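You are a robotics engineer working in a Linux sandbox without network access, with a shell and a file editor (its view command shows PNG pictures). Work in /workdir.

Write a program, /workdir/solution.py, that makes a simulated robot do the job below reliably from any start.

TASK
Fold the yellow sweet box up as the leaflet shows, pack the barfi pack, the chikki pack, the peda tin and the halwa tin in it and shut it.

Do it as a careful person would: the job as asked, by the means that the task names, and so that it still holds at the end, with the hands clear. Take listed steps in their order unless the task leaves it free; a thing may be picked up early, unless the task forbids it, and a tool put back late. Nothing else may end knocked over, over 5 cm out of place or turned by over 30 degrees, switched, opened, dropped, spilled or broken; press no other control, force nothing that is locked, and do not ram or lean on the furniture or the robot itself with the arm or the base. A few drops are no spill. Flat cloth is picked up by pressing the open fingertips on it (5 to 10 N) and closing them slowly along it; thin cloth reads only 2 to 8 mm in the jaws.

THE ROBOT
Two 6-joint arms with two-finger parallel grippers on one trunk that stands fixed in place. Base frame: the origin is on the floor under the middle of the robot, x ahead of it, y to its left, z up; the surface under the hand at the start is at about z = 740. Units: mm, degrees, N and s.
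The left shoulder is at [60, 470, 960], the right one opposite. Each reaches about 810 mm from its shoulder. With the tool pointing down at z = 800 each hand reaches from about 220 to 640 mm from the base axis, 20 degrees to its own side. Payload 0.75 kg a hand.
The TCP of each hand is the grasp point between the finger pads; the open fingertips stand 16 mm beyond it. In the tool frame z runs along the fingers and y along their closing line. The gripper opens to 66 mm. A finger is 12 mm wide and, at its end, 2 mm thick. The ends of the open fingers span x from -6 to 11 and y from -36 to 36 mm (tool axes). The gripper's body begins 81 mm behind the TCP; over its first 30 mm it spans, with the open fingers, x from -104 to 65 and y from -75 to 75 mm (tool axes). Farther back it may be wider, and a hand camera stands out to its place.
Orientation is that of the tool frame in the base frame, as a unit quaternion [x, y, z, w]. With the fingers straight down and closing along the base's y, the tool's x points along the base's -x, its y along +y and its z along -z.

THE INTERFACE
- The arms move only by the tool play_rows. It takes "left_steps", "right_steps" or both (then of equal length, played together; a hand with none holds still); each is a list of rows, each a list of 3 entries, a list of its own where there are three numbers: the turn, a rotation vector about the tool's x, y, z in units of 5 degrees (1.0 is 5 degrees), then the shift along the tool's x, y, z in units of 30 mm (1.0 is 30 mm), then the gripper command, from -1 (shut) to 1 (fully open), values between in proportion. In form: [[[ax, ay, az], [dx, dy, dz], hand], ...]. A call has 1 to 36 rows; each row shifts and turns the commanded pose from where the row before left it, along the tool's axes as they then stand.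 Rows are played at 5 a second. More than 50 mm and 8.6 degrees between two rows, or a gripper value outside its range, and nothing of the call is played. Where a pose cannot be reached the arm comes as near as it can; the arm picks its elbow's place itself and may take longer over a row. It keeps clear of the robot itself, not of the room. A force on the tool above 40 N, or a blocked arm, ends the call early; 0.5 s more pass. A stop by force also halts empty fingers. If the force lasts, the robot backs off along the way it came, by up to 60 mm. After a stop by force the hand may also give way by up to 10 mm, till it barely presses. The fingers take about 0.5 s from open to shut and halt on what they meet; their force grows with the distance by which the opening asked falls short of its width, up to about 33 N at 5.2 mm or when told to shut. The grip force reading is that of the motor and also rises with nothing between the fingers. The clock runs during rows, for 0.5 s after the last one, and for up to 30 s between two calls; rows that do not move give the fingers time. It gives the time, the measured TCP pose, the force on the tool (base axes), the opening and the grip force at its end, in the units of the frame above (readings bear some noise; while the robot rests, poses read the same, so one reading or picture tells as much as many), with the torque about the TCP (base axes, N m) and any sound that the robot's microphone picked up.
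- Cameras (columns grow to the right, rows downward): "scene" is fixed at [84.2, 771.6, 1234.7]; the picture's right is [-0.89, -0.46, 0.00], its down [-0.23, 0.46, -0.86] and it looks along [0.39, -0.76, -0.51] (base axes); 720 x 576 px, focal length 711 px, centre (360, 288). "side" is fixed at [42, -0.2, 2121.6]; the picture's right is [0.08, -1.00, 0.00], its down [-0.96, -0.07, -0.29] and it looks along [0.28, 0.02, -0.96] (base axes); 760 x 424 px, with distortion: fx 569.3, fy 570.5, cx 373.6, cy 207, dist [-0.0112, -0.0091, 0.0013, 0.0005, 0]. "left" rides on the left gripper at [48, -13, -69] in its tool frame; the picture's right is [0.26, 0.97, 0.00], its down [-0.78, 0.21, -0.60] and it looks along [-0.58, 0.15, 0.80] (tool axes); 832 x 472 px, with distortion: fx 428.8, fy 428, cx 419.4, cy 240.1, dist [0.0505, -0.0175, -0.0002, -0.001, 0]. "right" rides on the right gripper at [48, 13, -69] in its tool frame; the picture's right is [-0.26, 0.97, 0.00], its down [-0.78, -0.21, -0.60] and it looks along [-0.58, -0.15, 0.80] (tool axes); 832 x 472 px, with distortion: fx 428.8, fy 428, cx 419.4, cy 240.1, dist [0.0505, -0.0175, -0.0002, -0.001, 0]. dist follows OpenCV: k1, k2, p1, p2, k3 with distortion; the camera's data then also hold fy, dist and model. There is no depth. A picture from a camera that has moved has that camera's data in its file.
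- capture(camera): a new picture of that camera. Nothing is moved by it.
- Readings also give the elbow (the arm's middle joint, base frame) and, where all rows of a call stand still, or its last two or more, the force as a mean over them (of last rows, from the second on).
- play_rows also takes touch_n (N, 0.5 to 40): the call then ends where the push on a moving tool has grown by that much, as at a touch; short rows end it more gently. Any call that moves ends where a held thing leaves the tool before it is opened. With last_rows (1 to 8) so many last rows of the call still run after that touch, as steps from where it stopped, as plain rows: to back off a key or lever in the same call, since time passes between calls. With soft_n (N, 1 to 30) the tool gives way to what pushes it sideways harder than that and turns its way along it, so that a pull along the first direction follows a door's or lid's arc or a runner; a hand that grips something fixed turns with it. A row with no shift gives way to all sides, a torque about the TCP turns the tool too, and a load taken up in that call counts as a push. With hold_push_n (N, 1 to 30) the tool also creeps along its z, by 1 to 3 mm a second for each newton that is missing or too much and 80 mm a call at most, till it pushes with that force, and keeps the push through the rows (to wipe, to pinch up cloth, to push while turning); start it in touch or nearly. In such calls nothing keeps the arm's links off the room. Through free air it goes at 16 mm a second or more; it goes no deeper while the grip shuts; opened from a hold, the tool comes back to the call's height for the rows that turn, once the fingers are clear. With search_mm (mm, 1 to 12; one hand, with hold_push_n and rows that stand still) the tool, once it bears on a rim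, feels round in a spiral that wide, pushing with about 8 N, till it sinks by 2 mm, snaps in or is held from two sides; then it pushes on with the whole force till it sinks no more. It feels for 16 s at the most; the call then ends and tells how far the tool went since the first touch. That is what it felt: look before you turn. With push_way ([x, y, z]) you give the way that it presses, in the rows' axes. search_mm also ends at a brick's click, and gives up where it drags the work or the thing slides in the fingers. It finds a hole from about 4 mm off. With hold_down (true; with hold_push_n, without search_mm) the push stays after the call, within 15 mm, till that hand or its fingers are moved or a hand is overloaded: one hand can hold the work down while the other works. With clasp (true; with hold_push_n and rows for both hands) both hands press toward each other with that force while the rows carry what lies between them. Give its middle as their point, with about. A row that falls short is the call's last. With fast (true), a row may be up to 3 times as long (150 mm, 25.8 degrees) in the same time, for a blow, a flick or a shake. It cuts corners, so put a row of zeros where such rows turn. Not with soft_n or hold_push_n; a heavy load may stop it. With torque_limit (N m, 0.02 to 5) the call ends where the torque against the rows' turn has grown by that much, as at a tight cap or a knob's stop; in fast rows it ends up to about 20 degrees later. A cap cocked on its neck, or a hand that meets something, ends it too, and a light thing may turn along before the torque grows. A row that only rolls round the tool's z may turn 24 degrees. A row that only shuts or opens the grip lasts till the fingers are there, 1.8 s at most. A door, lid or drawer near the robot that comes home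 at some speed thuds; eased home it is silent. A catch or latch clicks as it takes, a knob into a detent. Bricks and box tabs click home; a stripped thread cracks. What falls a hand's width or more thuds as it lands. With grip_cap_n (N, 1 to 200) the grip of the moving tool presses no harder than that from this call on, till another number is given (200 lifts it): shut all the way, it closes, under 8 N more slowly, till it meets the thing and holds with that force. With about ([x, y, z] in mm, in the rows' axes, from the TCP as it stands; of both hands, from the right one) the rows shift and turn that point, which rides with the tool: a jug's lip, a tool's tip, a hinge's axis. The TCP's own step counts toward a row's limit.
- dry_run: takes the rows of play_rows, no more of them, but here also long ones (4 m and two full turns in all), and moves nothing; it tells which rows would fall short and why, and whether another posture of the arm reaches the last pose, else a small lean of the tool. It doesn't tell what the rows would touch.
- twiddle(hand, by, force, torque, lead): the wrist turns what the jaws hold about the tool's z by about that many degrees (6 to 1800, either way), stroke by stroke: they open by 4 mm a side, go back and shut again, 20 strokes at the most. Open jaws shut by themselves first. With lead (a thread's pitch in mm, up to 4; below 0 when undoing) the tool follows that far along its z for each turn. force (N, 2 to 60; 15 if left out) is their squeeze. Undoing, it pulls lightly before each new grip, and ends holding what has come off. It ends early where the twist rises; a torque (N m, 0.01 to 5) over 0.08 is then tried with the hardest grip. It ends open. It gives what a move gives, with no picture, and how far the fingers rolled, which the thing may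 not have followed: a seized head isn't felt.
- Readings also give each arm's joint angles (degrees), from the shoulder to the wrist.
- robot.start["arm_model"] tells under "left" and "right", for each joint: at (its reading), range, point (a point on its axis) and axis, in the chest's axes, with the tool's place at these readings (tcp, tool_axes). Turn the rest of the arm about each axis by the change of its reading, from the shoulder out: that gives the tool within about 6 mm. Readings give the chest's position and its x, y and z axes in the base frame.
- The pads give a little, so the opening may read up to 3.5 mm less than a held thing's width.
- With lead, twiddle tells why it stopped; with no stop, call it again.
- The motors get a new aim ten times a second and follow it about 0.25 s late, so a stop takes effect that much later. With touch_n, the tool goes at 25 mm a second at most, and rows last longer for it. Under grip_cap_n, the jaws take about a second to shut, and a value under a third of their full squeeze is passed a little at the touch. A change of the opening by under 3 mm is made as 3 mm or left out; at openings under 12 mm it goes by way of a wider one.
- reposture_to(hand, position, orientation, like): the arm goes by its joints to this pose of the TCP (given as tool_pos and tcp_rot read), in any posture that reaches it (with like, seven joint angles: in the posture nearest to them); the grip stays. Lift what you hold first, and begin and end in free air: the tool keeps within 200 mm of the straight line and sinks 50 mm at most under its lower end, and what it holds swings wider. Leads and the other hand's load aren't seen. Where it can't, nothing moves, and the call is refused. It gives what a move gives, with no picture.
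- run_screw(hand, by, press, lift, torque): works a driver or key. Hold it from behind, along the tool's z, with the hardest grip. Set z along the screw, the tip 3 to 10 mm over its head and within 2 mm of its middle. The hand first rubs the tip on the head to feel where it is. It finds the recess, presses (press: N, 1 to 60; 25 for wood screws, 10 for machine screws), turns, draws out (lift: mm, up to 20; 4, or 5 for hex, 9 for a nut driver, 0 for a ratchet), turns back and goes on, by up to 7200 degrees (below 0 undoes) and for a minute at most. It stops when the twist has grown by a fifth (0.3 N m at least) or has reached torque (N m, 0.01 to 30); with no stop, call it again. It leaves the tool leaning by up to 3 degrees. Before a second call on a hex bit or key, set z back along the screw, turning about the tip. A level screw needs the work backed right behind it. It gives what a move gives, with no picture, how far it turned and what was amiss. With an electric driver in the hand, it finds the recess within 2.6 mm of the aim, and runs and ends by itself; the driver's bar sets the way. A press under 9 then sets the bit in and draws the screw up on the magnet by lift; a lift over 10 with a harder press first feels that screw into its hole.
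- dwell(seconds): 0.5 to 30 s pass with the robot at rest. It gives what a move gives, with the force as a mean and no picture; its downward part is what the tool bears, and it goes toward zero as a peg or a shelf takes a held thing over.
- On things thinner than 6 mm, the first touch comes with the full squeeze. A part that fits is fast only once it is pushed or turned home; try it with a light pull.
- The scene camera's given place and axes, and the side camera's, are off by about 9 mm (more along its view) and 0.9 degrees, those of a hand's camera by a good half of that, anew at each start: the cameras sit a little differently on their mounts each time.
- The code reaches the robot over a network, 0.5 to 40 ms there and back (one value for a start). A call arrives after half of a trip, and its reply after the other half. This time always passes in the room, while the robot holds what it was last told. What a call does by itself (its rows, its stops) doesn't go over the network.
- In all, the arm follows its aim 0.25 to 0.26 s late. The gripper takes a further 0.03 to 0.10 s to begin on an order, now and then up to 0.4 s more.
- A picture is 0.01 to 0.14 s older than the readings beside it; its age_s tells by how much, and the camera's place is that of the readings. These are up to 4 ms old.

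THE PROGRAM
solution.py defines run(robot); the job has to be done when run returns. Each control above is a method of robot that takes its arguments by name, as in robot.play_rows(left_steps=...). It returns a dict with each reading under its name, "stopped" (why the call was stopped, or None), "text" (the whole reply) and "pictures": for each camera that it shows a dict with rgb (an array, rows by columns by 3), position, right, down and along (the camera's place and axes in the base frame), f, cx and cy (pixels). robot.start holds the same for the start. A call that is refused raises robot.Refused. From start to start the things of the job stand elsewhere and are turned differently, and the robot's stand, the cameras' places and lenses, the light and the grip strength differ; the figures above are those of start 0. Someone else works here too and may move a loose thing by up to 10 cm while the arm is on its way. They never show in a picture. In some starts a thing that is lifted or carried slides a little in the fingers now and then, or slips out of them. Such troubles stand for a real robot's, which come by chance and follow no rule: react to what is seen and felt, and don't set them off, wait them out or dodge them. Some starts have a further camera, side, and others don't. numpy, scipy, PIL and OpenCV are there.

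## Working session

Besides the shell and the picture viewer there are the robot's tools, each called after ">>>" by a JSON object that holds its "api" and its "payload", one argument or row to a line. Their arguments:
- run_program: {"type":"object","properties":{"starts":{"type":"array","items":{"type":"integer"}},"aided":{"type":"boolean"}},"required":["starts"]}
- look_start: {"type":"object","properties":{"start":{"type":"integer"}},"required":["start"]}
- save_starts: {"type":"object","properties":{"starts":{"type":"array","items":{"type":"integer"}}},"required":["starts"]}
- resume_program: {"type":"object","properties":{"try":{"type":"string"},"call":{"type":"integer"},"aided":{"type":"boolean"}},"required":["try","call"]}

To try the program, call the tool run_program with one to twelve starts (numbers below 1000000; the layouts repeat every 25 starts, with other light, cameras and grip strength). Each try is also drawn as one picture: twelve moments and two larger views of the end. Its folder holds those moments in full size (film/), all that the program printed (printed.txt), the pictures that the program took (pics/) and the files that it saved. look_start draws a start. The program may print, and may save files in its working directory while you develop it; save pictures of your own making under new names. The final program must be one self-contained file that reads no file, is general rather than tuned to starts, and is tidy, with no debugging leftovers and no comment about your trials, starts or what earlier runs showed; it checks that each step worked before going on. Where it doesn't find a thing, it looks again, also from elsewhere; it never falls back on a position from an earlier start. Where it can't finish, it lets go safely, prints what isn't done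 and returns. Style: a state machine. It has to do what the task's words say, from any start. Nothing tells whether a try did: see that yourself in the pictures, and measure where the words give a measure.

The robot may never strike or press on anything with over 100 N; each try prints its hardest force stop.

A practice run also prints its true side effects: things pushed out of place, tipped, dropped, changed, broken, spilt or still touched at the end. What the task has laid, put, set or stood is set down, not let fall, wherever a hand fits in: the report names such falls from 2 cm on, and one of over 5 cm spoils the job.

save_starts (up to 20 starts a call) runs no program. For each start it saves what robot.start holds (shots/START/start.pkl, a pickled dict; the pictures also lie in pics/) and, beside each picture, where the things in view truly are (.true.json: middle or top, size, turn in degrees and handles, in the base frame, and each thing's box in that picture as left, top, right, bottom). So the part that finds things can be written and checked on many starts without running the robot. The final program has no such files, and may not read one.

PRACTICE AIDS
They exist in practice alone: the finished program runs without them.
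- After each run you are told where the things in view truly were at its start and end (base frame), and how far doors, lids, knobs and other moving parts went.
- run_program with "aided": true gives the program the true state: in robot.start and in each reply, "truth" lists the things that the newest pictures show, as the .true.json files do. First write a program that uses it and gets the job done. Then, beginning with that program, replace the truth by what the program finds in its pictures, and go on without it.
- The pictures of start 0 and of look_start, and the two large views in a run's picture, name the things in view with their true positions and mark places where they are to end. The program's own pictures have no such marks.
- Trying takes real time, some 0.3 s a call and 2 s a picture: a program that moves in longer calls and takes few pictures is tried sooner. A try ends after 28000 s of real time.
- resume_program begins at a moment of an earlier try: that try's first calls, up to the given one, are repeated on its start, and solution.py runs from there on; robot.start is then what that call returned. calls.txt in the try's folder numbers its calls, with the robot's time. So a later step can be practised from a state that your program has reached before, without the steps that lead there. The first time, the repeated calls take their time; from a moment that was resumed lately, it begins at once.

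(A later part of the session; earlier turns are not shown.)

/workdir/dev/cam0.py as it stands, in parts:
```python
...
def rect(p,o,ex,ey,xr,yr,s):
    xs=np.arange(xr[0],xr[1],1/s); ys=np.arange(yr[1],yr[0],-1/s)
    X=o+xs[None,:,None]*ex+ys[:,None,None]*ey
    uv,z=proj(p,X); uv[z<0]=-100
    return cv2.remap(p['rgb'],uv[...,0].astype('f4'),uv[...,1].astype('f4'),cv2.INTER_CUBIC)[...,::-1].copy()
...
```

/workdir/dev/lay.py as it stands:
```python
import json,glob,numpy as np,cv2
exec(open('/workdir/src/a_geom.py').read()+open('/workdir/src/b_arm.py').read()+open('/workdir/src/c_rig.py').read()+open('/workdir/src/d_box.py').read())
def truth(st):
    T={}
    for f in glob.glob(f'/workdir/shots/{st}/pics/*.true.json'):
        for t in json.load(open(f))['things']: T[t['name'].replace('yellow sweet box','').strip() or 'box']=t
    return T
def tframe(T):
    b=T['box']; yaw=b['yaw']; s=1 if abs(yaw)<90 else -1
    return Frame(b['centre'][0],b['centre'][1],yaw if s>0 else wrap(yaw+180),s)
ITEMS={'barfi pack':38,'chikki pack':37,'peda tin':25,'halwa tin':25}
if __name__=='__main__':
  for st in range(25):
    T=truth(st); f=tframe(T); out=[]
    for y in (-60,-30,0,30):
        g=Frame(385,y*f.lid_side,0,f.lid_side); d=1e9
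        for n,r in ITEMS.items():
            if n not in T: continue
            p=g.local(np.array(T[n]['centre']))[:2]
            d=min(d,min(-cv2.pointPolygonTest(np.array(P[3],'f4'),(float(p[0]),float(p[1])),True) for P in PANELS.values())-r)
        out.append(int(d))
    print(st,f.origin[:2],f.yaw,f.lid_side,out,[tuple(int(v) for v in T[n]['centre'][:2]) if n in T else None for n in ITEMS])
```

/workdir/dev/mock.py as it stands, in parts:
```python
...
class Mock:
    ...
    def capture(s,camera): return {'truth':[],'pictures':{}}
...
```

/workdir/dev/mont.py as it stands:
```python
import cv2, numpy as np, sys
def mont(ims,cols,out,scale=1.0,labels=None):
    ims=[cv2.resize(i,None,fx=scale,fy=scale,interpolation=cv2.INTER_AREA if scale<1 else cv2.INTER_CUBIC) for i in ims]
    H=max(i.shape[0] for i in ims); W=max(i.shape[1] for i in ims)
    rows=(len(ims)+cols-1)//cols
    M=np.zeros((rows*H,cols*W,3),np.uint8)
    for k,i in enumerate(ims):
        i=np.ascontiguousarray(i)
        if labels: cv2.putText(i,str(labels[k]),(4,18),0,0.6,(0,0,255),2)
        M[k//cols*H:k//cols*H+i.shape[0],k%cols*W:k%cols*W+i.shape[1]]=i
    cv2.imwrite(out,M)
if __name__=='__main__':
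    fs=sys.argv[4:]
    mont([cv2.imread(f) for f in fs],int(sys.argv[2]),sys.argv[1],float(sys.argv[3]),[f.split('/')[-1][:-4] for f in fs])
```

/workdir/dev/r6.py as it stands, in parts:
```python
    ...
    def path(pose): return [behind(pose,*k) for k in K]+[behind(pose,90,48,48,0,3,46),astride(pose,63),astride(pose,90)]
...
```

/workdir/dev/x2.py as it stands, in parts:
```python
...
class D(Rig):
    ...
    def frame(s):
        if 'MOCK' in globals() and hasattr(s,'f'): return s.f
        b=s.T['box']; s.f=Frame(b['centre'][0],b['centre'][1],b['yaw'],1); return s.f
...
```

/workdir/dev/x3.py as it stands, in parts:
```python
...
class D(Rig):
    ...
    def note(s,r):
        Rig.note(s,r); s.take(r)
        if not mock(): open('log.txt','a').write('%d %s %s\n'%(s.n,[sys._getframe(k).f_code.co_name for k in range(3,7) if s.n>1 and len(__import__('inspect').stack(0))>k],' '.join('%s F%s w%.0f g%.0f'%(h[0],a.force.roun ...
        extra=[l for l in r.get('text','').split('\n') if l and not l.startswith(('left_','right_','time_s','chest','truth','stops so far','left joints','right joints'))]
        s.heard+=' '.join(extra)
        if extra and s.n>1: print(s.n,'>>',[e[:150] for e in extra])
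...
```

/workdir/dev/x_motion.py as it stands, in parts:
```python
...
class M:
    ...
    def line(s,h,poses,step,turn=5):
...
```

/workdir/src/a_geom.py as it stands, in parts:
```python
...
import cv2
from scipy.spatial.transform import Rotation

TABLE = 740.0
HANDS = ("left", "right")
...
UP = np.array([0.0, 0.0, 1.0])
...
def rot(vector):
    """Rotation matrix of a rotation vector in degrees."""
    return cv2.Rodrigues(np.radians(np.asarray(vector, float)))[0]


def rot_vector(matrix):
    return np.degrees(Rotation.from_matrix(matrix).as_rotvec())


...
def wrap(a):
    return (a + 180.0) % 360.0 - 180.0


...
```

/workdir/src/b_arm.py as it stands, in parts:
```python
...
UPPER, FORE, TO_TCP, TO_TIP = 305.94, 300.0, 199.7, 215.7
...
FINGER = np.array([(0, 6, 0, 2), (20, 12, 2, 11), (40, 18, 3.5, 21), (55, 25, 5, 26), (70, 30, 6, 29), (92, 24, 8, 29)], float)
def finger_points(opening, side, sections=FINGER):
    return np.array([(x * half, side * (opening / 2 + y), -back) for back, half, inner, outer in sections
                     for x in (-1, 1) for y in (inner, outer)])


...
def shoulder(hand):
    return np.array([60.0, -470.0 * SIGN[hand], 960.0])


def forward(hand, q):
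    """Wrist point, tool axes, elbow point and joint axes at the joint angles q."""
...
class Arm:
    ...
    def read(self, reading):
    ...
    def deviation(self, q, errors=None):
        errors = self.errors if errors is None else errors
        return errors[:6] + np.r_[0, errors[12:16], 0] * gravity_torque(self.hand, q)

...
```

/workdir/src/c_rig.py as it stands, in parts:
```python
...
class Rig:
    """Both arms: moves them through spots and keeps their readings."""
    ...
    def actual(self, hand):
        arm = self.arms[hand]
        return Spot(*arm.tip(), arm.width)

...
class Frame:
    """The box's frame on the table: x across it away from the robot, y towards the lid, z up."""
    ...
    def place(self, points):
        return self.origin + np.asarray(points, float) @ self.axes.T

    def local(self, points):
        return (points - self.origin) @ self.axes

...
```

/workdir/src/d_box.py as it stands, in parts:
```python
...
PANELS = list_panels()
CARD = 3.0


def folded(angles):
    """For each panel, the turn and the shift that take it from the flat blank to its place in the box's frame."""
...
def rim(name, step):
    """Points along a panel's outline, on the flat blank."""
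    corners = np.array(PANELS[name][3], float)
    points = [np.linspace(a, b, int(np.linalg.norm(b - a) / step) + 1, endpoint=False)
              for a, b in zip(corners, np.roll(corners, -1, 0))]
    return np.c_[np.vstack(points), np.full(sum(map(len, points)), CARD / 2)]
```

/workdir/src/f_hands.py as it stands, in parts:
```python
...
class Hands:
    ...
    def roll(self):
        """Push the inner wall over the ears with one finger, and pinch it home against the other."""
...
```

View /workdir/v/a.png

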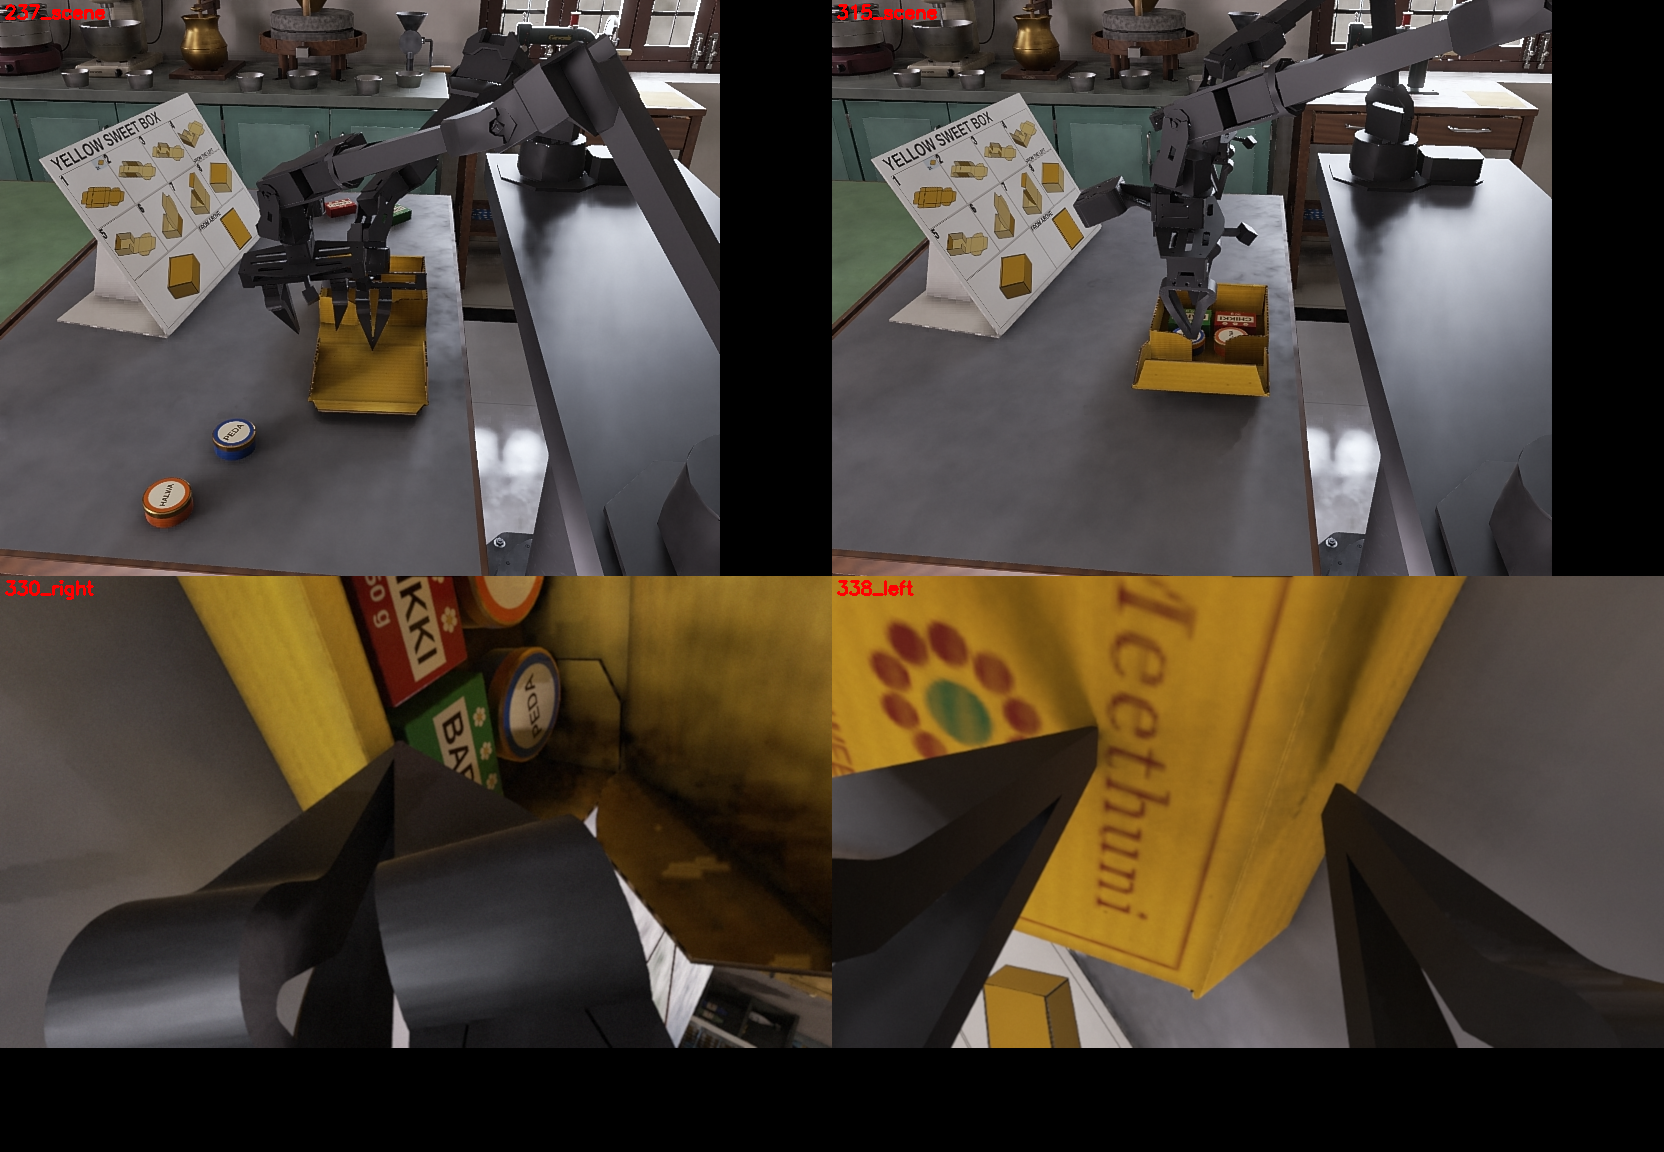

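```bash
cd /workdir/dev; cat > /tmp/tops.py <<'E'
import sys; sys.path.insert(0,'/workdir/dev')
from lay import *; from cam0 import *; from mont import mont; import pickle
ims=[]
for st in range(25):
    s=pickle.load(open(f'/workdir/shots/{st}/start.pkl','rb')); p=s['pictures']['side']
    # image: columns = -y, rows = -x
    im=rect(p,np.array([0,0,740.]),np.array([0,-1.,0]),np.array([1.,0,0]),(-800,800),(100,950),0.25)
    P=lambda x,y:(int((800-y)*.25),int((950-x)*.25))
    for x in (200,300,600): cv2.line(im,P(x,800),P(x,-800),(255,255,0) if x!=300 else (0,255,0),1)
    for y in (-600,-400,400,600): cv2.line(im,P(100,y),P(950,y),(255,255,0),1)
    ims.append(im)
mont(ims,4,'/workdir/v/a.png',1.0,list(range(25)))
E
python3 /tmp/tops.py; python3 lay.py
```

```text
0 [383.  48.] 24.0 1 [23, 52, 65, 35] [(463, -405), (467, -297), (728, 275), (440, 388)]
1 [462. -43.] 2.0 -1 [-15, 15, 45, 33] [(406, -399), (589, -343), (383, 247), (471, 318)]
2 [481. -45.] -2.0 1 [19, 49, 68, 42] [(458, -296), (691, -195), (585, 444), (490, 383)]
3 [423.  17.] 31.0 1 [12, 42, 39, 9] [(414, -290), (588, -298), (430, 362), (621, 384)]
4 [381. -28.] 13.0 1 [69, 58, 31, 10] [(377, -422), (495, -452), (536, 279), (580, 379)]
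5 [417.  35.] -30.0 1 [25, -4, -34, -27] [(331, -398), (494, -306), (520, 356), (342, 288)]
6 [452. -90.] 28.0 1 [-9, -39, -27, -51] [(431, -435), (326, -334), (360, 347), (334, 253)]
7 [ 424. -110.] 0.0 1 [-14, -44, -32, -62] [(273, -371), (479, -457), (383, 248), (255, 262)]
8 [423. -68.] 0.0 1 [85, 55, 27, 2] [(489, -401), (600, -330), (649, 301), (472, 346)]
9 [ 457. -111.] -10.0 1 [-19, -42, -37, -52] [(644, -427), (443, -365), (435, 243), (590, 332)]
10 [ 434. -116.] 12.0 1 [11, -18, -43, -36] [(447, -443), (638, -434), (523, 320), (334, 274)]
11 [477. -68.] 22.0 1 [80, 69, 43, 21] [(383, -371), (621, -398), (543, 289), (659, 149)]
12 [398. -97.] -25.0 1 [15, -6, -34, -35] [(507, -298), (494, -445), (468, 346), (276, 226)]
13 [408.  91.] 15.0 -1 [43, 40, 10, -19] [(348, -486), (358, -345), (390, 305), (698, 348)]
14 [407. -36.] 32.0 1 [50, 27, 16, 5] [(323, -366), (641, -400), (493, 300), (421, 371)]
15 [ 411. -100.] 25.0 1 [28, 22, -3, -28] [(260, -327), (498, -320), (269, 257), (280, 412)]
16 [392. -33.] 32.0 1 [24, 4, -25, -36] [(351, -310), (459, -300), (421, 297), (599, 259)]
17 [434.   8.] 29.0 -1 [46, 16, -13, -43] [(412, -322), (653, -400), (543, 407), (585, 283)]
18 [443. -51.] -17.0 1 [64, 68, 39, 12] [(417, -397), (536, -305), (474, 358), (597, 394)]
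19 [470. -41.] 18.0 -1 [-32, -2, 28, 27] [(378, -393), (384, -482), (494, 317), (378, 230)]
20 [408. -51.] -15.0 1 [64, 44, 14, -15] [(351, -342), (542, -381), (412, 337), (623, 347)]
21 [370. -77.] 7.0 1 [29, 16, -13, -43] [(404, -307), (509, -328), (336, 309), (435, 345)]
22 [469. -41.] 5.0 -1 [28, 58, 35, 5] [(353, -371), (470, -476), (383, 290), (601, 261)]
23 [348. -36.] -27.0 1 [37, 15, 5, -5] [(401, -352), (495, -313), (483, 292), (294, 324)]
24 [435. -86.] -6.0 1 [33, 15, 9, -11] [(534, -425), (413, -314), (403, 358), (282, 283)]
```

View /workdir/v/a.png

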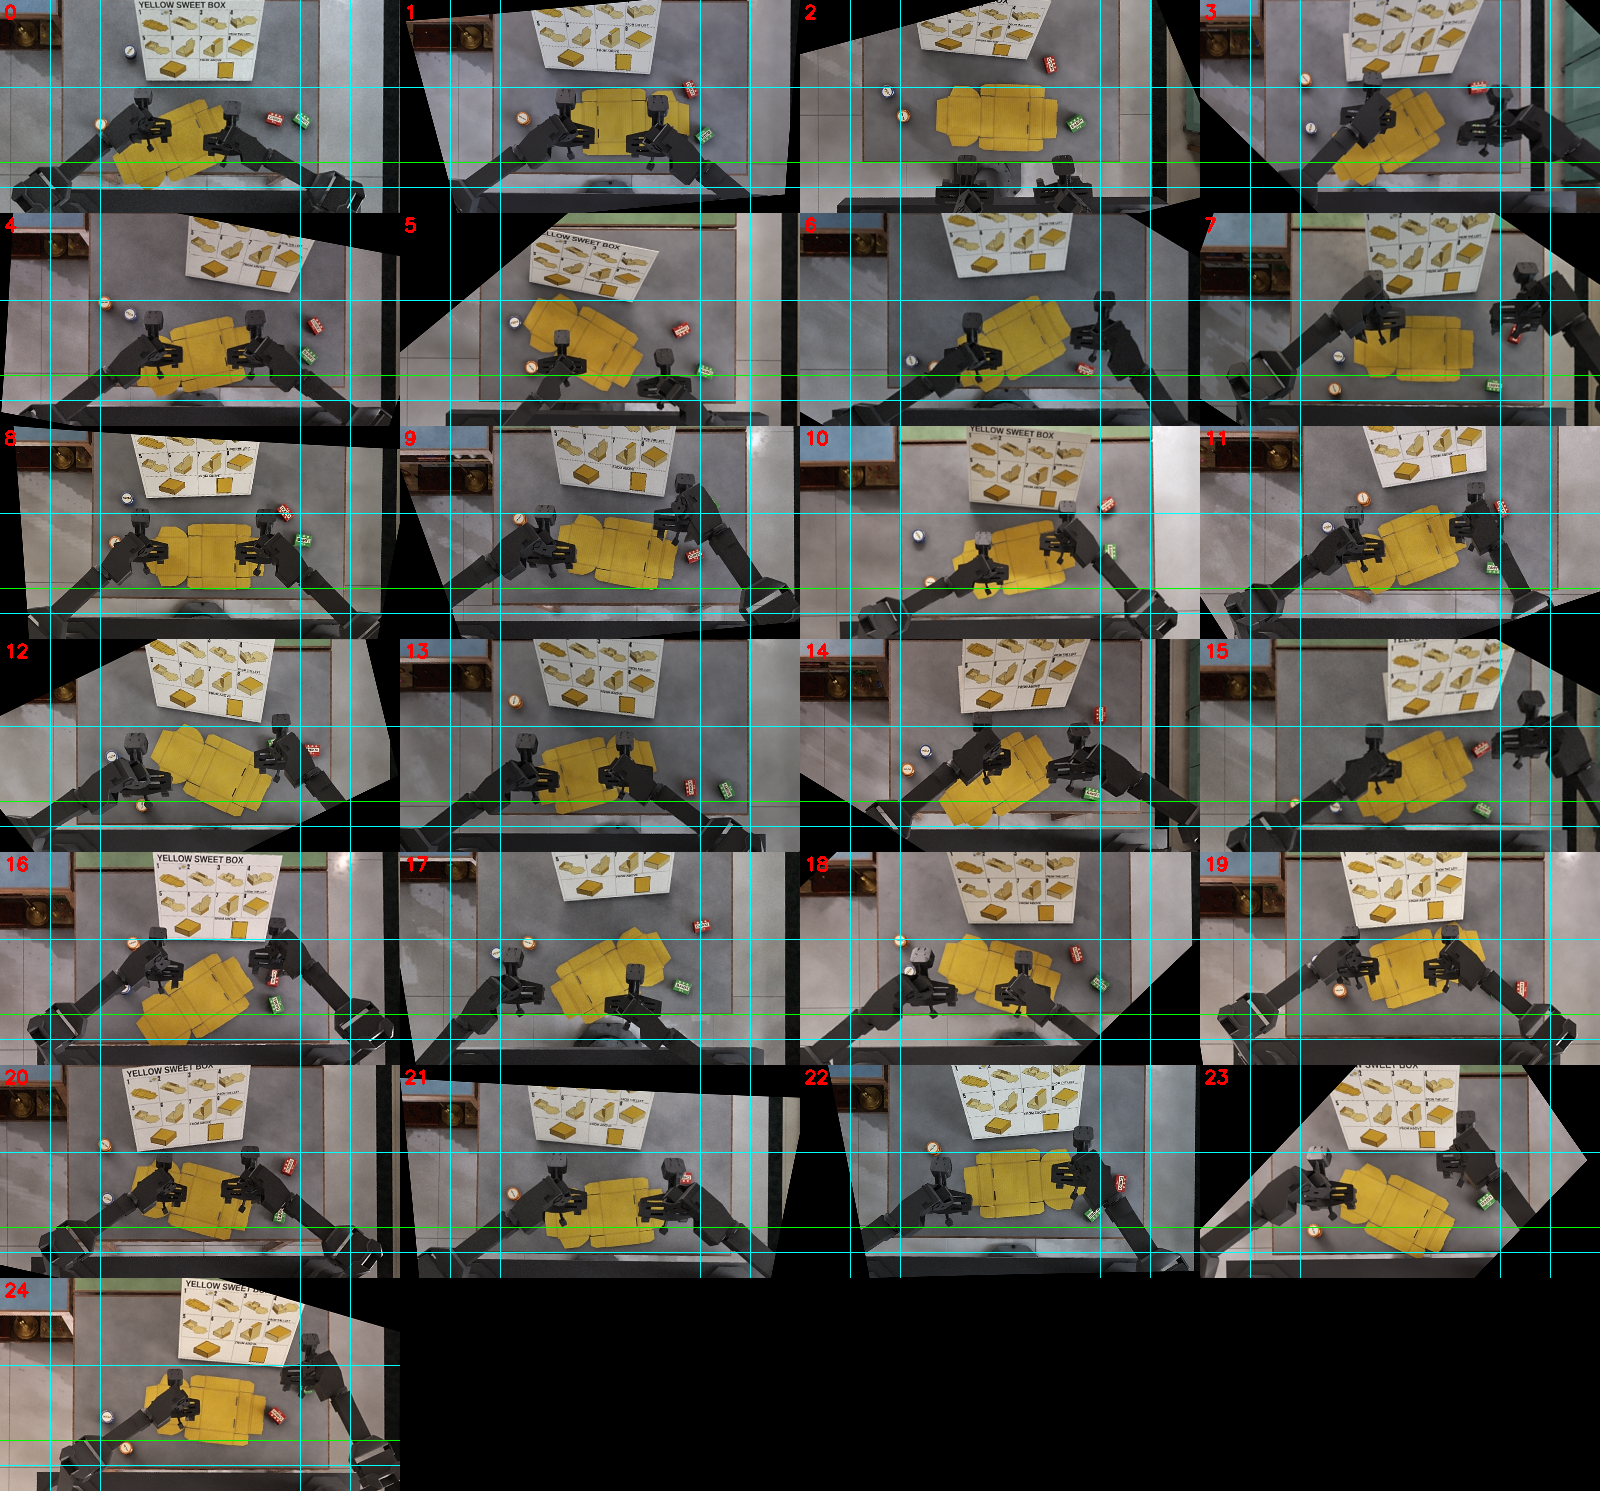

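```bash
cd /workdir/dev; cat > /tmp/col.py <<'E'
import sys; sys.path.insert(0,'/workdir/dev')
from lay import *; from cam0 import *; from mont import mont; import pickle
np.set_printoptions(precision=2,suppress=True,linewidth=200)
crops=[]; S={}
for st in range(25):
    s=pickle.load(open(f'/workdir/shots/{st}/start.pkl','rb'))
    for cam in ('scene','left','right'):
        p=s['pictures'][cam]; T={t['name']:t for t in json.load(open(f'/workdir/shots/{st}/pics/000_{cam}.true.json'))['things']}
        hsv=cv2.cvtColor(cv2.GaussianBlur(p['rgb'],(0,0),.8).astype('f4')/255,cv2.COLOR_RGB2HSV)
        for n in list(ITEMS)+['yellow sweet box']:
            if n not in T or 'box' not in T[n]: continue
            l,t,r,b=T[n]['box']; l=max(l,0); t=max(t,0); c=hsv[t:b,l:r].reshape(-1,3); c=c[(c[:,1]>.4)&(c[:,2]>.1)]
            if len(c)<20: continue
            h=(c[:,0]+30)%360-30
            lo,hi={'barfi pack':(70,180),'chikki pack':(-30,30),'peda tin':(190,270),'halwa tin':(-10,31),'yellow sweet box':(25,70)}[n]
            k=(h>lo)&(h<hi)
            if k.sum()>10: S.setdefault((n,cam=='scene'),[]).append(np.r_[np.percentile(h[k],[10,50,90]),np.percentile(c[k,1],[10,50]),np.percentile(c[k,2],[10,50])])
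            if n in ITEMS and (cam!='scene' or st<8):
                im=p['rgb'][max(t-8,0):b+8,max(l-8,0):r+8,::-1]; k=110/max(im.shape[:2]); crops.append(cv2.resize(im,None,fx=k,fy=k,interpolation=cv2.INTER_CUBIC))
for k,v in sorted(S.items()): v=np.array(v); print(k,len(v),'\n  min',v.min(0),'\n  max',v.max(0))
mont(crops,12,'/workdir/v/a.png')
E
python3 /tmp/col.py
```

```text
('barfi pack', False) 23 
  min [ 97.89 101.54 105.35   0.41   0.45   0.11   0.14] 
  max [120.   124.36 127.62   0.44   0.51   0.45   0.61]
('barfi pack', True) 25 
  min [90.   96.77 98.71  0.4   0.41  0.1   0.13] 
  max [128.96 138.4  140.26   0.46   0.56   0.59   0.63]
('chikki pack', False) 25 
  min [-5.45  0.62  3.23  0.45  0.6   0.14  0.25] 
  max [ 3.75  5.53 11.08  0.5   0.75  0.37  0.77]
('chikki pack', True) 25 
  min [-4.8  -2.58  0.    0.45  0.58  0.12  0.18] 
  max [ 3.59  5.16 14.06  0.54  0.78  0.55  0.75]
('halwa tin', False) 21 
  min [16.55 20.39 26.46  0.44  0.63  0.25  0.44] 
  max [20.8  24.6  29.64  0.59  0.81  0.42  0.79]
('halwa tin', True) 25 
  min [13.75 18.17 26.75  0.45  0.65  0.19  0.34] 
  max [19.63 22.69 29.09  0.56  0.79  0.43  0.62]
('peda tin', False) 20 
  min [220.   221.25 224.11   0.42   0.5    0.1    0.11] 
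  max [223.33 225.   229.     0.47   0.67   0.43   0.6 ]
('peda tin', True) 25 
  min [220.   221.31 223.4    0.44   0.54   0.11   0.14] 
  max [224.12 226.36 230.4    0.51   0.72   0.43   0.54]
('yellow sweet box', False) 49 
  min [35.47 36.49 37.35  0.63  0.66  0.48  0.53] 
  max [48.   49.61 50.74  0.78  0.81  0.75  0.8 ]
('yellow sweet box', True) 25 
  min [34.76 35.62 36.99  0.63  0.66  0.49  0.55] 
  max [46.24 48.   48.85  0.78  0.82  0.7   0.8 ]
```

View /workdir/v/a.png

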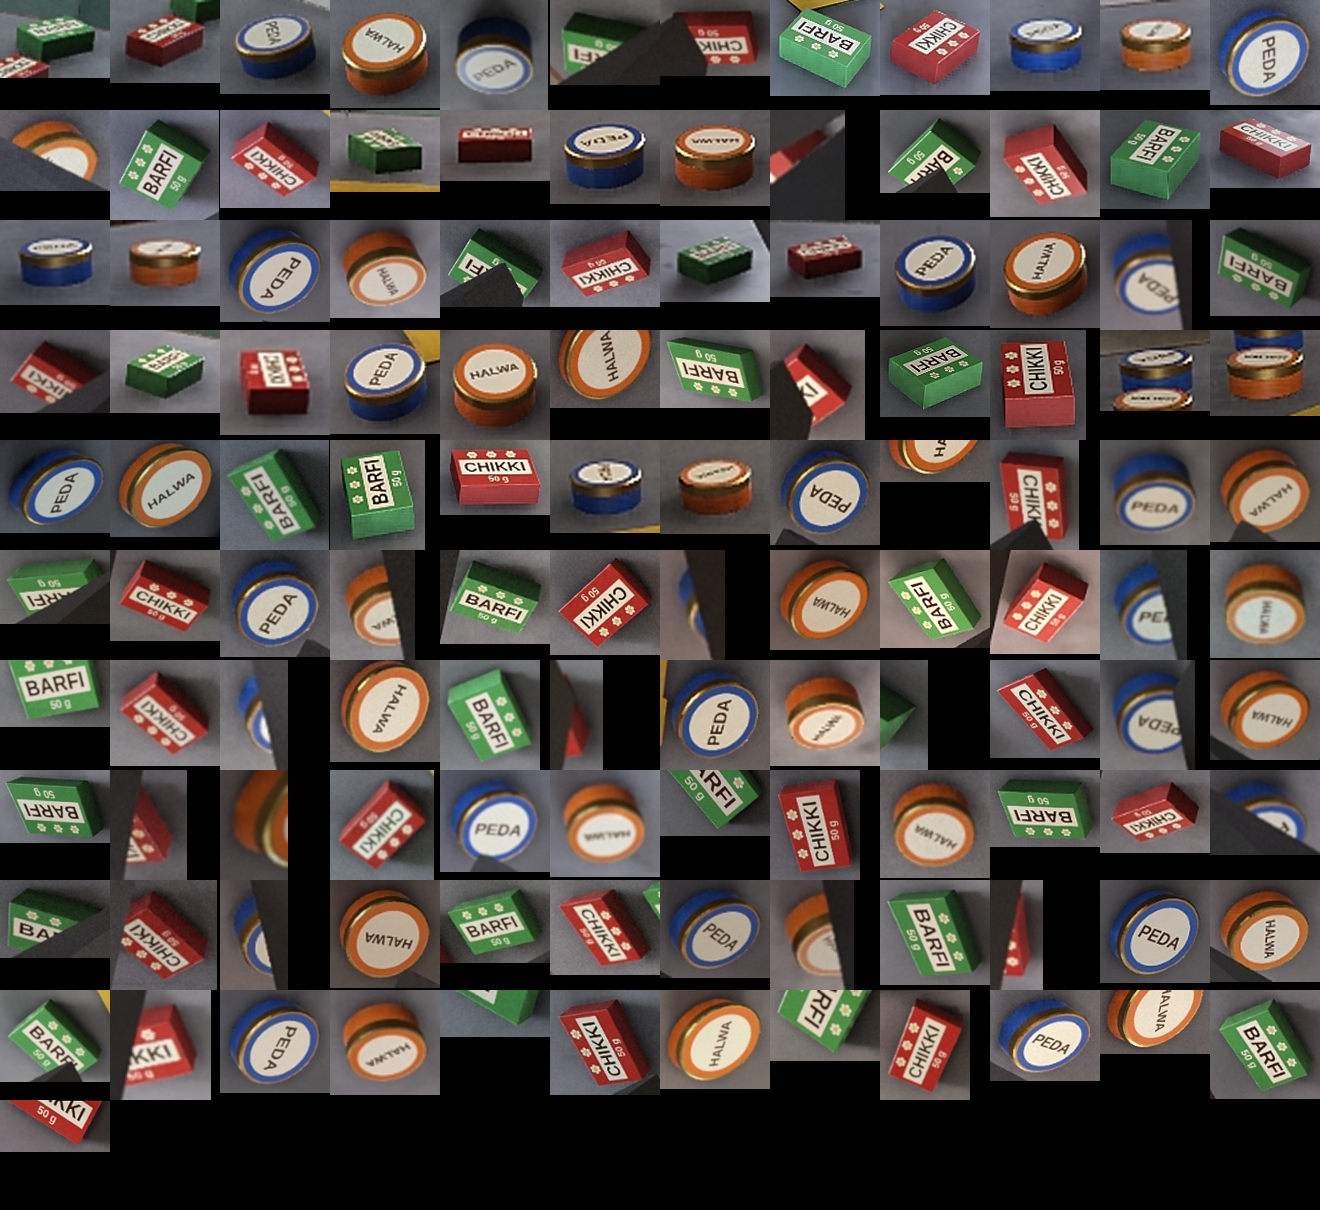

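```bash
cd /workdir; cat > src/e_vision.py <<'E'


# ---------------------------------------------------------------- pictures

class View:
    """A picture freed of lens distortion, where it was taken from, and which of its parts are hidden."""

    def __init__(self, picture, position, axes, doubt):
        self.position, self.axes = position, axes
        self.doubt = np.repeat(doubt, 3)        # of its place (mm) and its axes (degrees)
        self.focal = np.array([picture["f"], picture.get("fy", picture["f"])])
        self.centre = np.array([picture["cx"], picture["cy"]])
        lens = np.array([[self.focal[0], 0, self.centre[0]], [0, self.focal[1], self.centre[1]], [0, 0, 1]])
        distortion = np.array(picture.get("dist", np.zeros(5)), float)
        self.rgb = cv2.GaussianBlur(cv2.undistort(picture["rgb"], lens, distortion).astype(np.float32), (0, 0), 0.8)
        red, green, blue = cv2.split(self.rgb)
        self.yellow = np.minimum(red, 1.25 * green) - blue - 0.42 * self.rgb.max(2) - 3      # above 0 on the card
        inside = cv2.undistort(np.full(red.shape, 255, np.uint8), lens, distortion)
        self.hidden = cv2.dilate((inside < 250).astype(np.uint8), np.ones((5, 5)))

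    def pose(self, error):
        return self.position + error[:3], rot(error[3:]) @ self.axes

    def project(self, points, error=np.zeros(6)):
        position, axes = self.pose(error)
        seen = (points - position) @ axes
        return seen[:, :2] / np.maximum(seen[:, 2:], 5.0) * self.focal + self.centre

    def ground(self, pixels, height):
        """Where the rays through these pixels meet the level at that height above the table."""
        rays = np.c_[(pixels - self.centre) / self.focal, np.ones(len(pixels))] @ self.axes.T
        return self.position + rays * ((TABLE + height - self.position[2]) / np.minimum(rays[:, 2], -0.02))[:, None]

    def hide(self, points, margin):
        ahead = points[(points - self.position) @ self.axes[:, 2] > 5]
        if len(ahead) > 2:
            hull = cv2.convexHull(self.project(ahead).astype(np.int32))
            cv2.fillConvexPoly(self.hidden, hull, 1)
            cv2.polylines(self.hidden, [hull], True, 1, 2 * margin)


def sample(image, pixels, outside):
    x, y = (np.atleast_2d(pixels[..., k]).astype(np.float32) for k in (0, 1))
    return cv2.remap(image, x, y, cv2.INTER_LINEAR, borderValue=outside).reshape(pixels.shape[:-1])


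class Rims:
    """Points along the outlines of all panels."""

    def __init__(self, step):
        rims = [rim(name, step) for name in PANELS]
        self.points = np.vstack(rims)
        self.panel = np.repeat(np.arange(len(rims)), [len(points) for points in rims])
        self.loops = np.split(np.arange(len(self.points)), np.cumsum([len(points) for points in rims])[:-1])
        self.next = np.concatenate([np.roll(loop, -1) for loop in self.loops])

    def placed(self, frame, angles):
        """The points, and the normals of their panels, in the base frame."""
        turns, shifts = (np.array(part)[self.panel] for part in zip(*folded(angles).values()))
        return frame.place(np.einsum("nij,nj->ni", turns, self.points) + shifts), turns[:, :, 2] @ frame.axes.T

    def draw(self, pixels, shape):
        mask = np.zeros(shape, np.uint8)
        for loop in self.loops:
            cv2.fillPoly(mask, [np.round(pixels[loop] * 8).astype(np.int32)], 1, shift=3)
        return mask


COARSE, FINE = Rims(40.0), Rims(4.0)


class Fit:
    """Fits the box's place and angles, and the cameras' errors, to the yellow outlines in some views."""

    def __init__(self, views, frame, angles, frame_doubt, angle_doubts):
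        self.views, self.lid_side = views, frame.lid_side
        self.prior = np.r_[frame.origin[:2], frame.yaw, [angles.get(name, 0.0) for name in CREASES], np.zeros(6 * len(views))]
        self.doubt = np.concatenate([frame_doubt, [angle_doubts.get(name, 0.01) for name in CREASES]]
                                    + [view.doubt for view in views])
        self.values = self.prior.copy()
        self.first_view = 3 + len(CREASES)
        self.small = [((view.yellow[2::4, 2::4] > 0), view.hidden[2::4, 2::4] == 0) for view in views]
        self.information, self.agreement = None, 0.0

    def box(self, values=None):
        values = self.values if values is None else values
        return Frame(*values[:3], self.lid_side), dict(zip(CREASES, values[3:]))

    def pixels(self, rims, values):
        """In each view, the outlines of those faces that the panels turn to it."""
        points, normals = rims.placed(*self.box(values))
        for view, error in zip(self.views, values[self.first_view:].reshape(-1, 6)):
            facing = np.sign(((view.position - points) * normals).sum(1, keepdims=True))
            yield view.project(points + CARD / 2 * facing * normals, error)

    def cost(self, values):
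        cost = 3 * np.sum(((values - self.prior) / self.doubt) ** 2)
        for pixels, (yellow, free) in zip(self.pixels(COARSE, values), self.small):
            drawn = COARSE.draw((pixels - 2) / 4, yellow.shape) > 0
            cost += np.count_nonzero(drawn & free & ~yellow) - np.count_nonzero(drawn & yellow)
        return cost

    def search(self):
        """Bring the areas to overlap, one doubtful value after the other, in ever smaller steps."""
        loose = np.flatnonzero(self.doubt > 3.5)
        best = self.cost(self.values)
        for scale, counts in ((0.5, range(-5, 6)), (0.5, (-1, 1)), (0.25, (-2, -1, 1, 2)), (0.25, (-1, 1)), (0.1, (-2, -1, 1, 2)),
                              (0.1, (-1, 1)), (0.04, (-2, -1, 1, 2))):
            for k in loose:
                start = self.values.copy()
                for count in counts:
                    trial = start.copy()
                    trial[k] += count * scale * self.doubt[k]
                    cost = self.cost(trial) if k < 3 or k >= self.first_view or trial[k] > -3 else np.inf
                    if cost < best:
                        best, self.values = cost, trial
        return best

    def edges(self, view, pixels, reach):
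        """For the points on the drawn outline: their numbers, normals and distances to the outline seen (nan: none)."""
        tangent = pixels[FINE.next] - pixels
        length = np.linalg.norm(tangent, axis=1)
        normal = tangent[:, ::-1] * (1, -1) / np.maximum(length, 1e-6)[:, None]
        middle = pixels + tangent / 2
        drawn = FINE.draw(pixels, view.hidden.shape).astype(np.float32)
        before, after = (sample(drawn, middle + side * 2.5 * normal, 0.5) for side in (-1, 1))
        normal *= np.sign(before - after)[:, None]
        chosen = np.flatnonzero((np.abs(before - after) > 0.8) & (length > 0.7) & (length < 40)
                                & (sample(view.hidden, middle, 1) == 0))
        if not len(chosen):
            return chosen, normal[chosen], np.zeros(0)
        steps = np.arange(-reach, reach + 0.5)
        along = middle[chosen, None] + steps[:, None] * normal[chosen, None]
        profile, hidden = sample(view.yellow, along, -1), sample(view.hidden, along, 1)
        crossing = (profile[:, :-1] > 0) & (profile[:, 1:] <= 0) & (hidden[:, 1:] == 0)
        offsets = np.where(crossing, steps[:-1] + profile[:, :-1] / np.maximum(profile[:, :-1] - profile[:, 1:], 1e-6), np.inf)
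        nearest = offsets[np.arange(len(chosen)), np.abs(offsets).argmin(1)]
        return chosen, normal[chosen], np.where(np.isfinite(nearest), nearest, np.nan)

    def refine(self, reaches=(24, 16, 12, 8, 6, 4, 4)):
        """Draw the outlines onto the edges that are seen."""
        free = np.flatnonzero(self.doubt > 0.02)
        for reach in reaches:
            now = list(self.pixels(FINE, self.values))
            moved = [list(self.pixels(FINE, self.values + 0.01 * (np.arange(len(self.values)) == k))) for k in free]
            slopes, offsets = [], []
            for index, view in enumerate(self.views):
                chosen, normal, offset = self.edges(view, now[index], reach)
                change = np.array([pixels[index] - now[index] for pixels in moved]) / 0.01
                slopes.append(((change[:, chosen] + change[:, FINE.next[chosen]]) / 2 * normal).sum(2).T)
                offsets.append(offset)
            slope, offset = np.vstack(slopes), np.concatenate(offsets)
            self.agreement = np.count_nonzero(np.abs(offset) < 3) / max(len(offset), 40)
            slope, offset = slope[np.isfinite(offset)], offset[np.isfinite(offset)]
            step, firmness = np.zeros(len(free)), self.doubt[free] ** -2.0
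            for _ in range(4):
                weights = 0.2 / (1 + ((offset - slope @ step) / (reach / 4)) ** 2) * min(1.0, 6 / reach)
                self.information = slope.T @ (slope * weights[:, None])
                step = np.linalg.solve(self.information + np.diag(firmness),
                                       slope.T @ (weights * offset) + firmness * (self.prior - self.values)[free])
            self.values[free] += step
        self.spread = self.doubt.copy()
        self.spread[free] = np.sqrt(np.diag(np.linalg.inv(self.information + np.diag(firmness))))
        return self
E
python3 - <<'E'
import re
p='/workdir/src/d_box.py'; s=open(p).read()
s=s.replace("CARD = 3.0\n","CREASES = [name for name in PANELS if name != \"base\"]\nCARD = 3.0\n")
open(p,'w').write(s)
E
cat > dev/lib.py <<'E'
import sys,glob,json,pickle,time; sys.path.insert(0,'/workdir/dev')
from mont import mont
exec(''.join(open(f).read() for f in sorted(glob.glob('/workdir/src/*.py'))))
np.set_printoptions(precision=2,suppress=True,linewidth=200)
def truth(st):
    T={}
    for f in glob.glob(f'/workdir/shots/{st}/pics/*.true.json'):
        for t in json.load(open(f))['things']: T[t['name'].replace('yellow sweet box','').strip() or 'box']=t
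    return T
def tframe(T):
    b=T['box']; yaw=b['yaw']; s=1 if abs(yaw)<90 else -1
    return Frame(b['centre'][0],b['centre'][1],yaw if s>0 else wrap(yaw+180),s)
def start(st): return pickle.load(open(f'/workdir/shots/{st}/start.pkl','rb'))
def overlay(fit,k,scale=1):
    v=fit.views[k]; im=v.rgb[...,::-1].copy(); im[v.hidden>0]*=(1.6,.7,.7); im=cv2.resize(im.clip(0,255).astype('u1'),None,fx=scale,fy=scale,interpolation=cv2.INTER_CUBIC)
    px=list(fit.pixels(FINE,fit.values))[k]; S=lambda p:np.round(((p+.5)*scale-.5)*8).astype('i4')
    ch,n,o=fit.edges(v,px,4)
    for loop in FINE.loops:
        for p in px[loop]:
            if np.abs(p).max()<2000: cv2.circle(im,tuple(map(int,S(p))),2,(255,255,255),-1,shift=3)
    for c,oo in zip(ch,o):
        p=(px[c]+px[FINE.next[c]])/2; cv2.circle(im,tuple(map(int,S(p))),9,(0,255,0) if abs(oo)<1 else (255,200,0) if abs(oo)<3 else (0,0,255),-1,shift=3)
    return im
E
cat > /tmp/t1.py <<'E'
exec(open('/workdir/dev/lib.py').read())
ims=[]
for st in range(25):
    s=start(st); p=s['pictures']['scene']; T=truth(st); f=tframe(T)
    v=View(p,np.array(p['position']),np.array([p['right'],p['down'],p['along']]).T,(0.01,0.01))
    t=time.time(); fits=[Fit([v],Frame(420,0,yaw,ls),{},(70,70,25),{}) for ls in (1,-1) for yaw in (-60,0,60)]
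    c=[x.search() for x in fits]; fit=fits[int(np.argmin(c))]; fit.doubt[fit.first_view:]=(3,3,3,.3,.3,.3); fit.refine(); g,_=fit.box()
    print(st,np.round(c),g.lid_side==f.lid_side,(g.origin-f.origin)[:2],round(g.yaw-f.yaw,1),round(fit.agreement,2),round(time.time()-t,1))
    if st<6: ims.append(overlay(fit,0))
mont(ims,3,'/workdir/v/a.png',.8)
E
python3 /tmp/t1.py
```

```text
0 [-2707. -2740. -2731. -2449. -2477. -2483.] True [-6.7 16.1] 0.3 0.9 0.3
1 [-2010. -2029. -2003. -1358. -2224. -2156.] True [  4.32 -11.3 ] -0.7 0.96 0.2
2 [-747. -764. -452. -700. -717. -695.] True [ 1.8  29.51] 0.2 0.98 0.2
3 [ -789. -1619. -1613. -1361. -1491. -1489.] True [ 0.44 -2.26] 0.6 0.97 0.2
4 [-1597. -1624. -1617. -1484. -1509. -1509.] True [ 18.04 -10.2 ] 0.8 0.97 0.2
5 [-2311. -2311. -1881. -2147. -2154. -2277.] True [15.11  3.25] 0.2 0.97 0.2
6 [-1850. -1883. -1877.  -705. -1757. -1746.] True [-13.44 -10.7 ] 0.1 0.98 0.2
7 [-1739. -1756. -1740. -1085. -1654. -1623.] True [-9.9   9.84] 0.2 0.97 0.2
8 [-1578. -1595. -1577.  -797. -1515. -1488.] True [8.88 1.  ] -0.2 0.97 0.2
9 [-2326. -2337. -2303. -1395. -2193. -2075.] True [-12.91  -8.84] -0.0 0.98 0.2
10 [-1644. -1670. -1654. -1525. -1551. -1541.] True [-7.24 -1.37] -0.1 0.97 0.2
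11 [-633. -661. -656. -371. -663. -626.] False [-55.75  87.83] -2.4 0.67 0.2
12 [-1249. -1252. -1024. -1189. -1190. -1159.] True [-1.99  7.88] -0.1 0.99 0.2
13 [-823. -833. -852. -852. -878. -866.] True [-7.14 10.47] 0.1 0.95 0.2
14 [-1062. -1098. -1103.  -385. -1001. -1016.] True [-16.98 -10.18] 1.2 0.88 0.2
15 [-2301. -2333. -2330. -1023. -2112. -2152.] True [ -3.73 -19.7 ] -0.3 0.96 0.2
16 [-2058. -2255. -2243. -2055. -2091. -2091.] True [ 1.63 21.95] 1.4 0.9 0.2
17 [-1966. -1830. -1828. -1641. -2002. -2002.] True [ 20.47 -12.94] -0.6 0.98 0.2
18 [-768. -775. -644. -709. -725. -695.] True [-19.72  17.1 ] -0.5 0.98 0.2
19 [-1528. -1556. -1549. -1101. -1680. -1664.] True [ -0.09 -20.22] 0.6 0.98 0.2
20 [-1823. -1831. -1805. -1602. -1743. -1756.] True [ -3.38 -22.46] -0.3 0.98 0.2
21 [-3058. -3076. -3062. -1342. -2842. -2827.] True [-7.61 -4.84] -0.3 0.95 0.2
22 [-1720. -1734. -1727. -1866. -1868. -1870.] True [ -5.62 -11.78] -0.6 0.96 0.2
23 [-1970. -1972.  -610. -1820. -1815. -1787.] True [-6.62  1.09] 0.0 0.98 0.2
24 [-1357. -1381. -1340. -1282. -1299. -1280.] True [-0.52  0.55] -0.5 0.98 0.2
```

```bash
cd /workdir; cat > src/g_eyes.py <<'E'


class Eyes:
    """Takes pictures, and keeps what is known of the cameras' true places."""

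    def __init__(self, rig):
        self.rig = rig
        self.mounts = {}
        for hand, arm in rig.arms.items():
            picture = rig.robot.start["pictures"][hand]
            self.mounts[hand] = (arm.read_tool.T @ (np.array(picture["position"]) - arm.read_tcp) + TO_TCP * UP,
                                 arm.read_tool.T @ camera_axes(picture))
        picture = rig.robot.start["pictures"]["scene"]
        self.scene = (np.array(picture["position"], float), camera_axes(picture))
        self.finger_margin = 45

    def camera(self, hand, q, errors=None):
        """Place and axes of a hand's camera at these joint readings."""
        arm = self.rig.arms[hand]
        errors = arm.errors if errors is None else errors
        wrist, tool, _, _ = forward(hand, q + arm.deviation(q, errors))
        shift, axes = self.mounts[hand]
        return wrist + tool @ (shift + errors[6:9]), tool @ rot(errors[9:12]) @ axes

    def take(self, name, doubt=(1.0, 0.15)):
        return self.view(name, self.rig.robot.capture(camera=name)["pictures"][name], doubt)

    def view(self, name, picture, doubt):
        view = View(picture, *(self.camera(name, self.rig.arms[name].q) if name in HANDS else self.scene), doubt)
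        ball = 42.0 * np.vstack([np.eye(3), -np.eye(3)])
        for hand, arm in self.rig.arms.items():
            spot = self.rig.actual(hand)
            for side in (-1, 1):
                for k in range(len(FINGER) - 1):
                    view.hide(spot.tip + finger_points(spot.opening, side, FINGER[k:k + 2]) @ spot.tool.T,
                              self.finger_margin if hand == name else 5)
            if hand != name:
                wrist, _, elbow, _ = forward(hand, arm.q + arm.deviation(arm.q))
                for body in (spot.points()[48:], np.vstack([wrist + ball, elbow + ball]), np.vstack([elbow + ball, shoulder(hand) + ball])):
                    view.hide(body, 5)
        return view

    def calibrate(self, sightings, frame):
        """Finds the arms' errors, and the blank's true place, from where the cameras were seen to stand over it."""
        doubt = np.r_[np.full(6, 3.0), np.full(3, 5.0), np.full(3, 0.5), np.full(4, 0.3)]

        def misses(values):
            true = Frame(*values[32:], frame.lid_side)
            back = frame.axes @ true.axes.T
            errors, result = dict(zip(HANDS, values[:32].reshape(2, 16))), []
            for hand, q, (seen_position, seen_axes), weights in sightings:
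                position, axes = self.camera(hand, q, errors[hand])
                miss = weights @ np.r_[frame.place(true.local(position)) - seen_position, rot_vector(back @ axes @ seen_axes.T)]
                result.append(miss / (1 + miss @ miss / 25) ** 0.4 if robust else miss)
            return np.r_[np.concatenate(result), values[:32] / np.tile(doubt, 2)]

        values = np.r_[np.zeros(32), frame.origin[:2], frame.yaw]
        for robust in (False, True):
            solution = least_squares(misses, values, max_nfev=8, xtol=1e-4)
            values = solution.x
        for arm, errors in zip(self.rig.arms.values(), values[:32].reshape(2, 16)):
            arm.errors = errors
        self.misses = solution.fun[:-32].reshape(-1, 6)
        return Frame(*values[32:], frame.lid_side)


def camera_axes(picture):
    u, _, v = np.linalg.svd(np.array([picture["right"], picture["down"], picture["along"]], float).T)
    return u @ v


def sighting(view, frame):
    """The camera's pose as the flat blank shows it, and the weights of its errors; None if the blank doesn't fit."""
    fit = Fit([view], frame, {}, (0.01, 0.01, 0.01), {})
    fit.search()
    fit.refine((40, 30, 24, 16, 12, 8, 6, 4, 4))
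    spread = np.linalg.inv(fit.information + np.diag(view.doubt ** -2.0)) + np.diag(np.repeat([0.5, 0.1], 3) ** 2)
    return view.pose(fit.values[-6:]), np.linalg.inv(np.linalg.cholesky(spread)), fit
E
sed -i 's/^from scipy.spatial.transform import Rotation/from scipy.optimize import least_squares\nfrom scipy.spatial.transform import Rotation/' src/a_geom.py
cat > /tmp/t2.py <<'E'
exec(open('/workdir/dev/lib.py').read())
class Rob: pass
ims=[]
for st,f in ((0,'004_start0'),(2,'005_start2'),(4,'005_start4')):
    log=pickle.load(open(f'/workdir/runs/{f}/log.pkl','rb')); rb=Rob(); rb.start=start(st); rig=Rig(rb); eyes=Eyes(rig); tf=tframe(truth(st))
    fr=Frame(tf.origin[0]+12,tf.origin[1]-18,tf.yaw+.7,tf.lid_side); S=[]; ag=[]; t=time.time()
    for h,rd,p,q in log:
        rig.note(rd); v=eyes.view(h,p,(15,4)); pose,w,fit=sighting(v,fr); ag.append(fit.agreement)
        if fit.agreement>.7: S.append((h,rig.arms[h].q,pose,w))
        if (st==4 and len(ims)<3) or (fit.agreement<.7 and len(ims)<9): ims.append(overlay(fit,0))
    print(np.array(ag),time.time()-t); t=time.time()
    g=eyes.calibrate(S,fr); print(time.time()-t,g.origin-tf.origin,g.yaw-tf.yaw); print(np.linalg.norm(eyes.misses,axis=1).round(1))
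    for h in HANDS: print(h,rig.arms[h].errors)
mont(ims,3,'/workdir/v/a.png',.7)
E
python3 /tmp/t2.py
```

```text
Traceback (most recent call last):
  File "/tmp/t2.py", line 7, in <module>
    for h,rd,p,q in log:
        ^^^^^^^^
ValueError: not enough values to unpack (expected 4, got 3)
```

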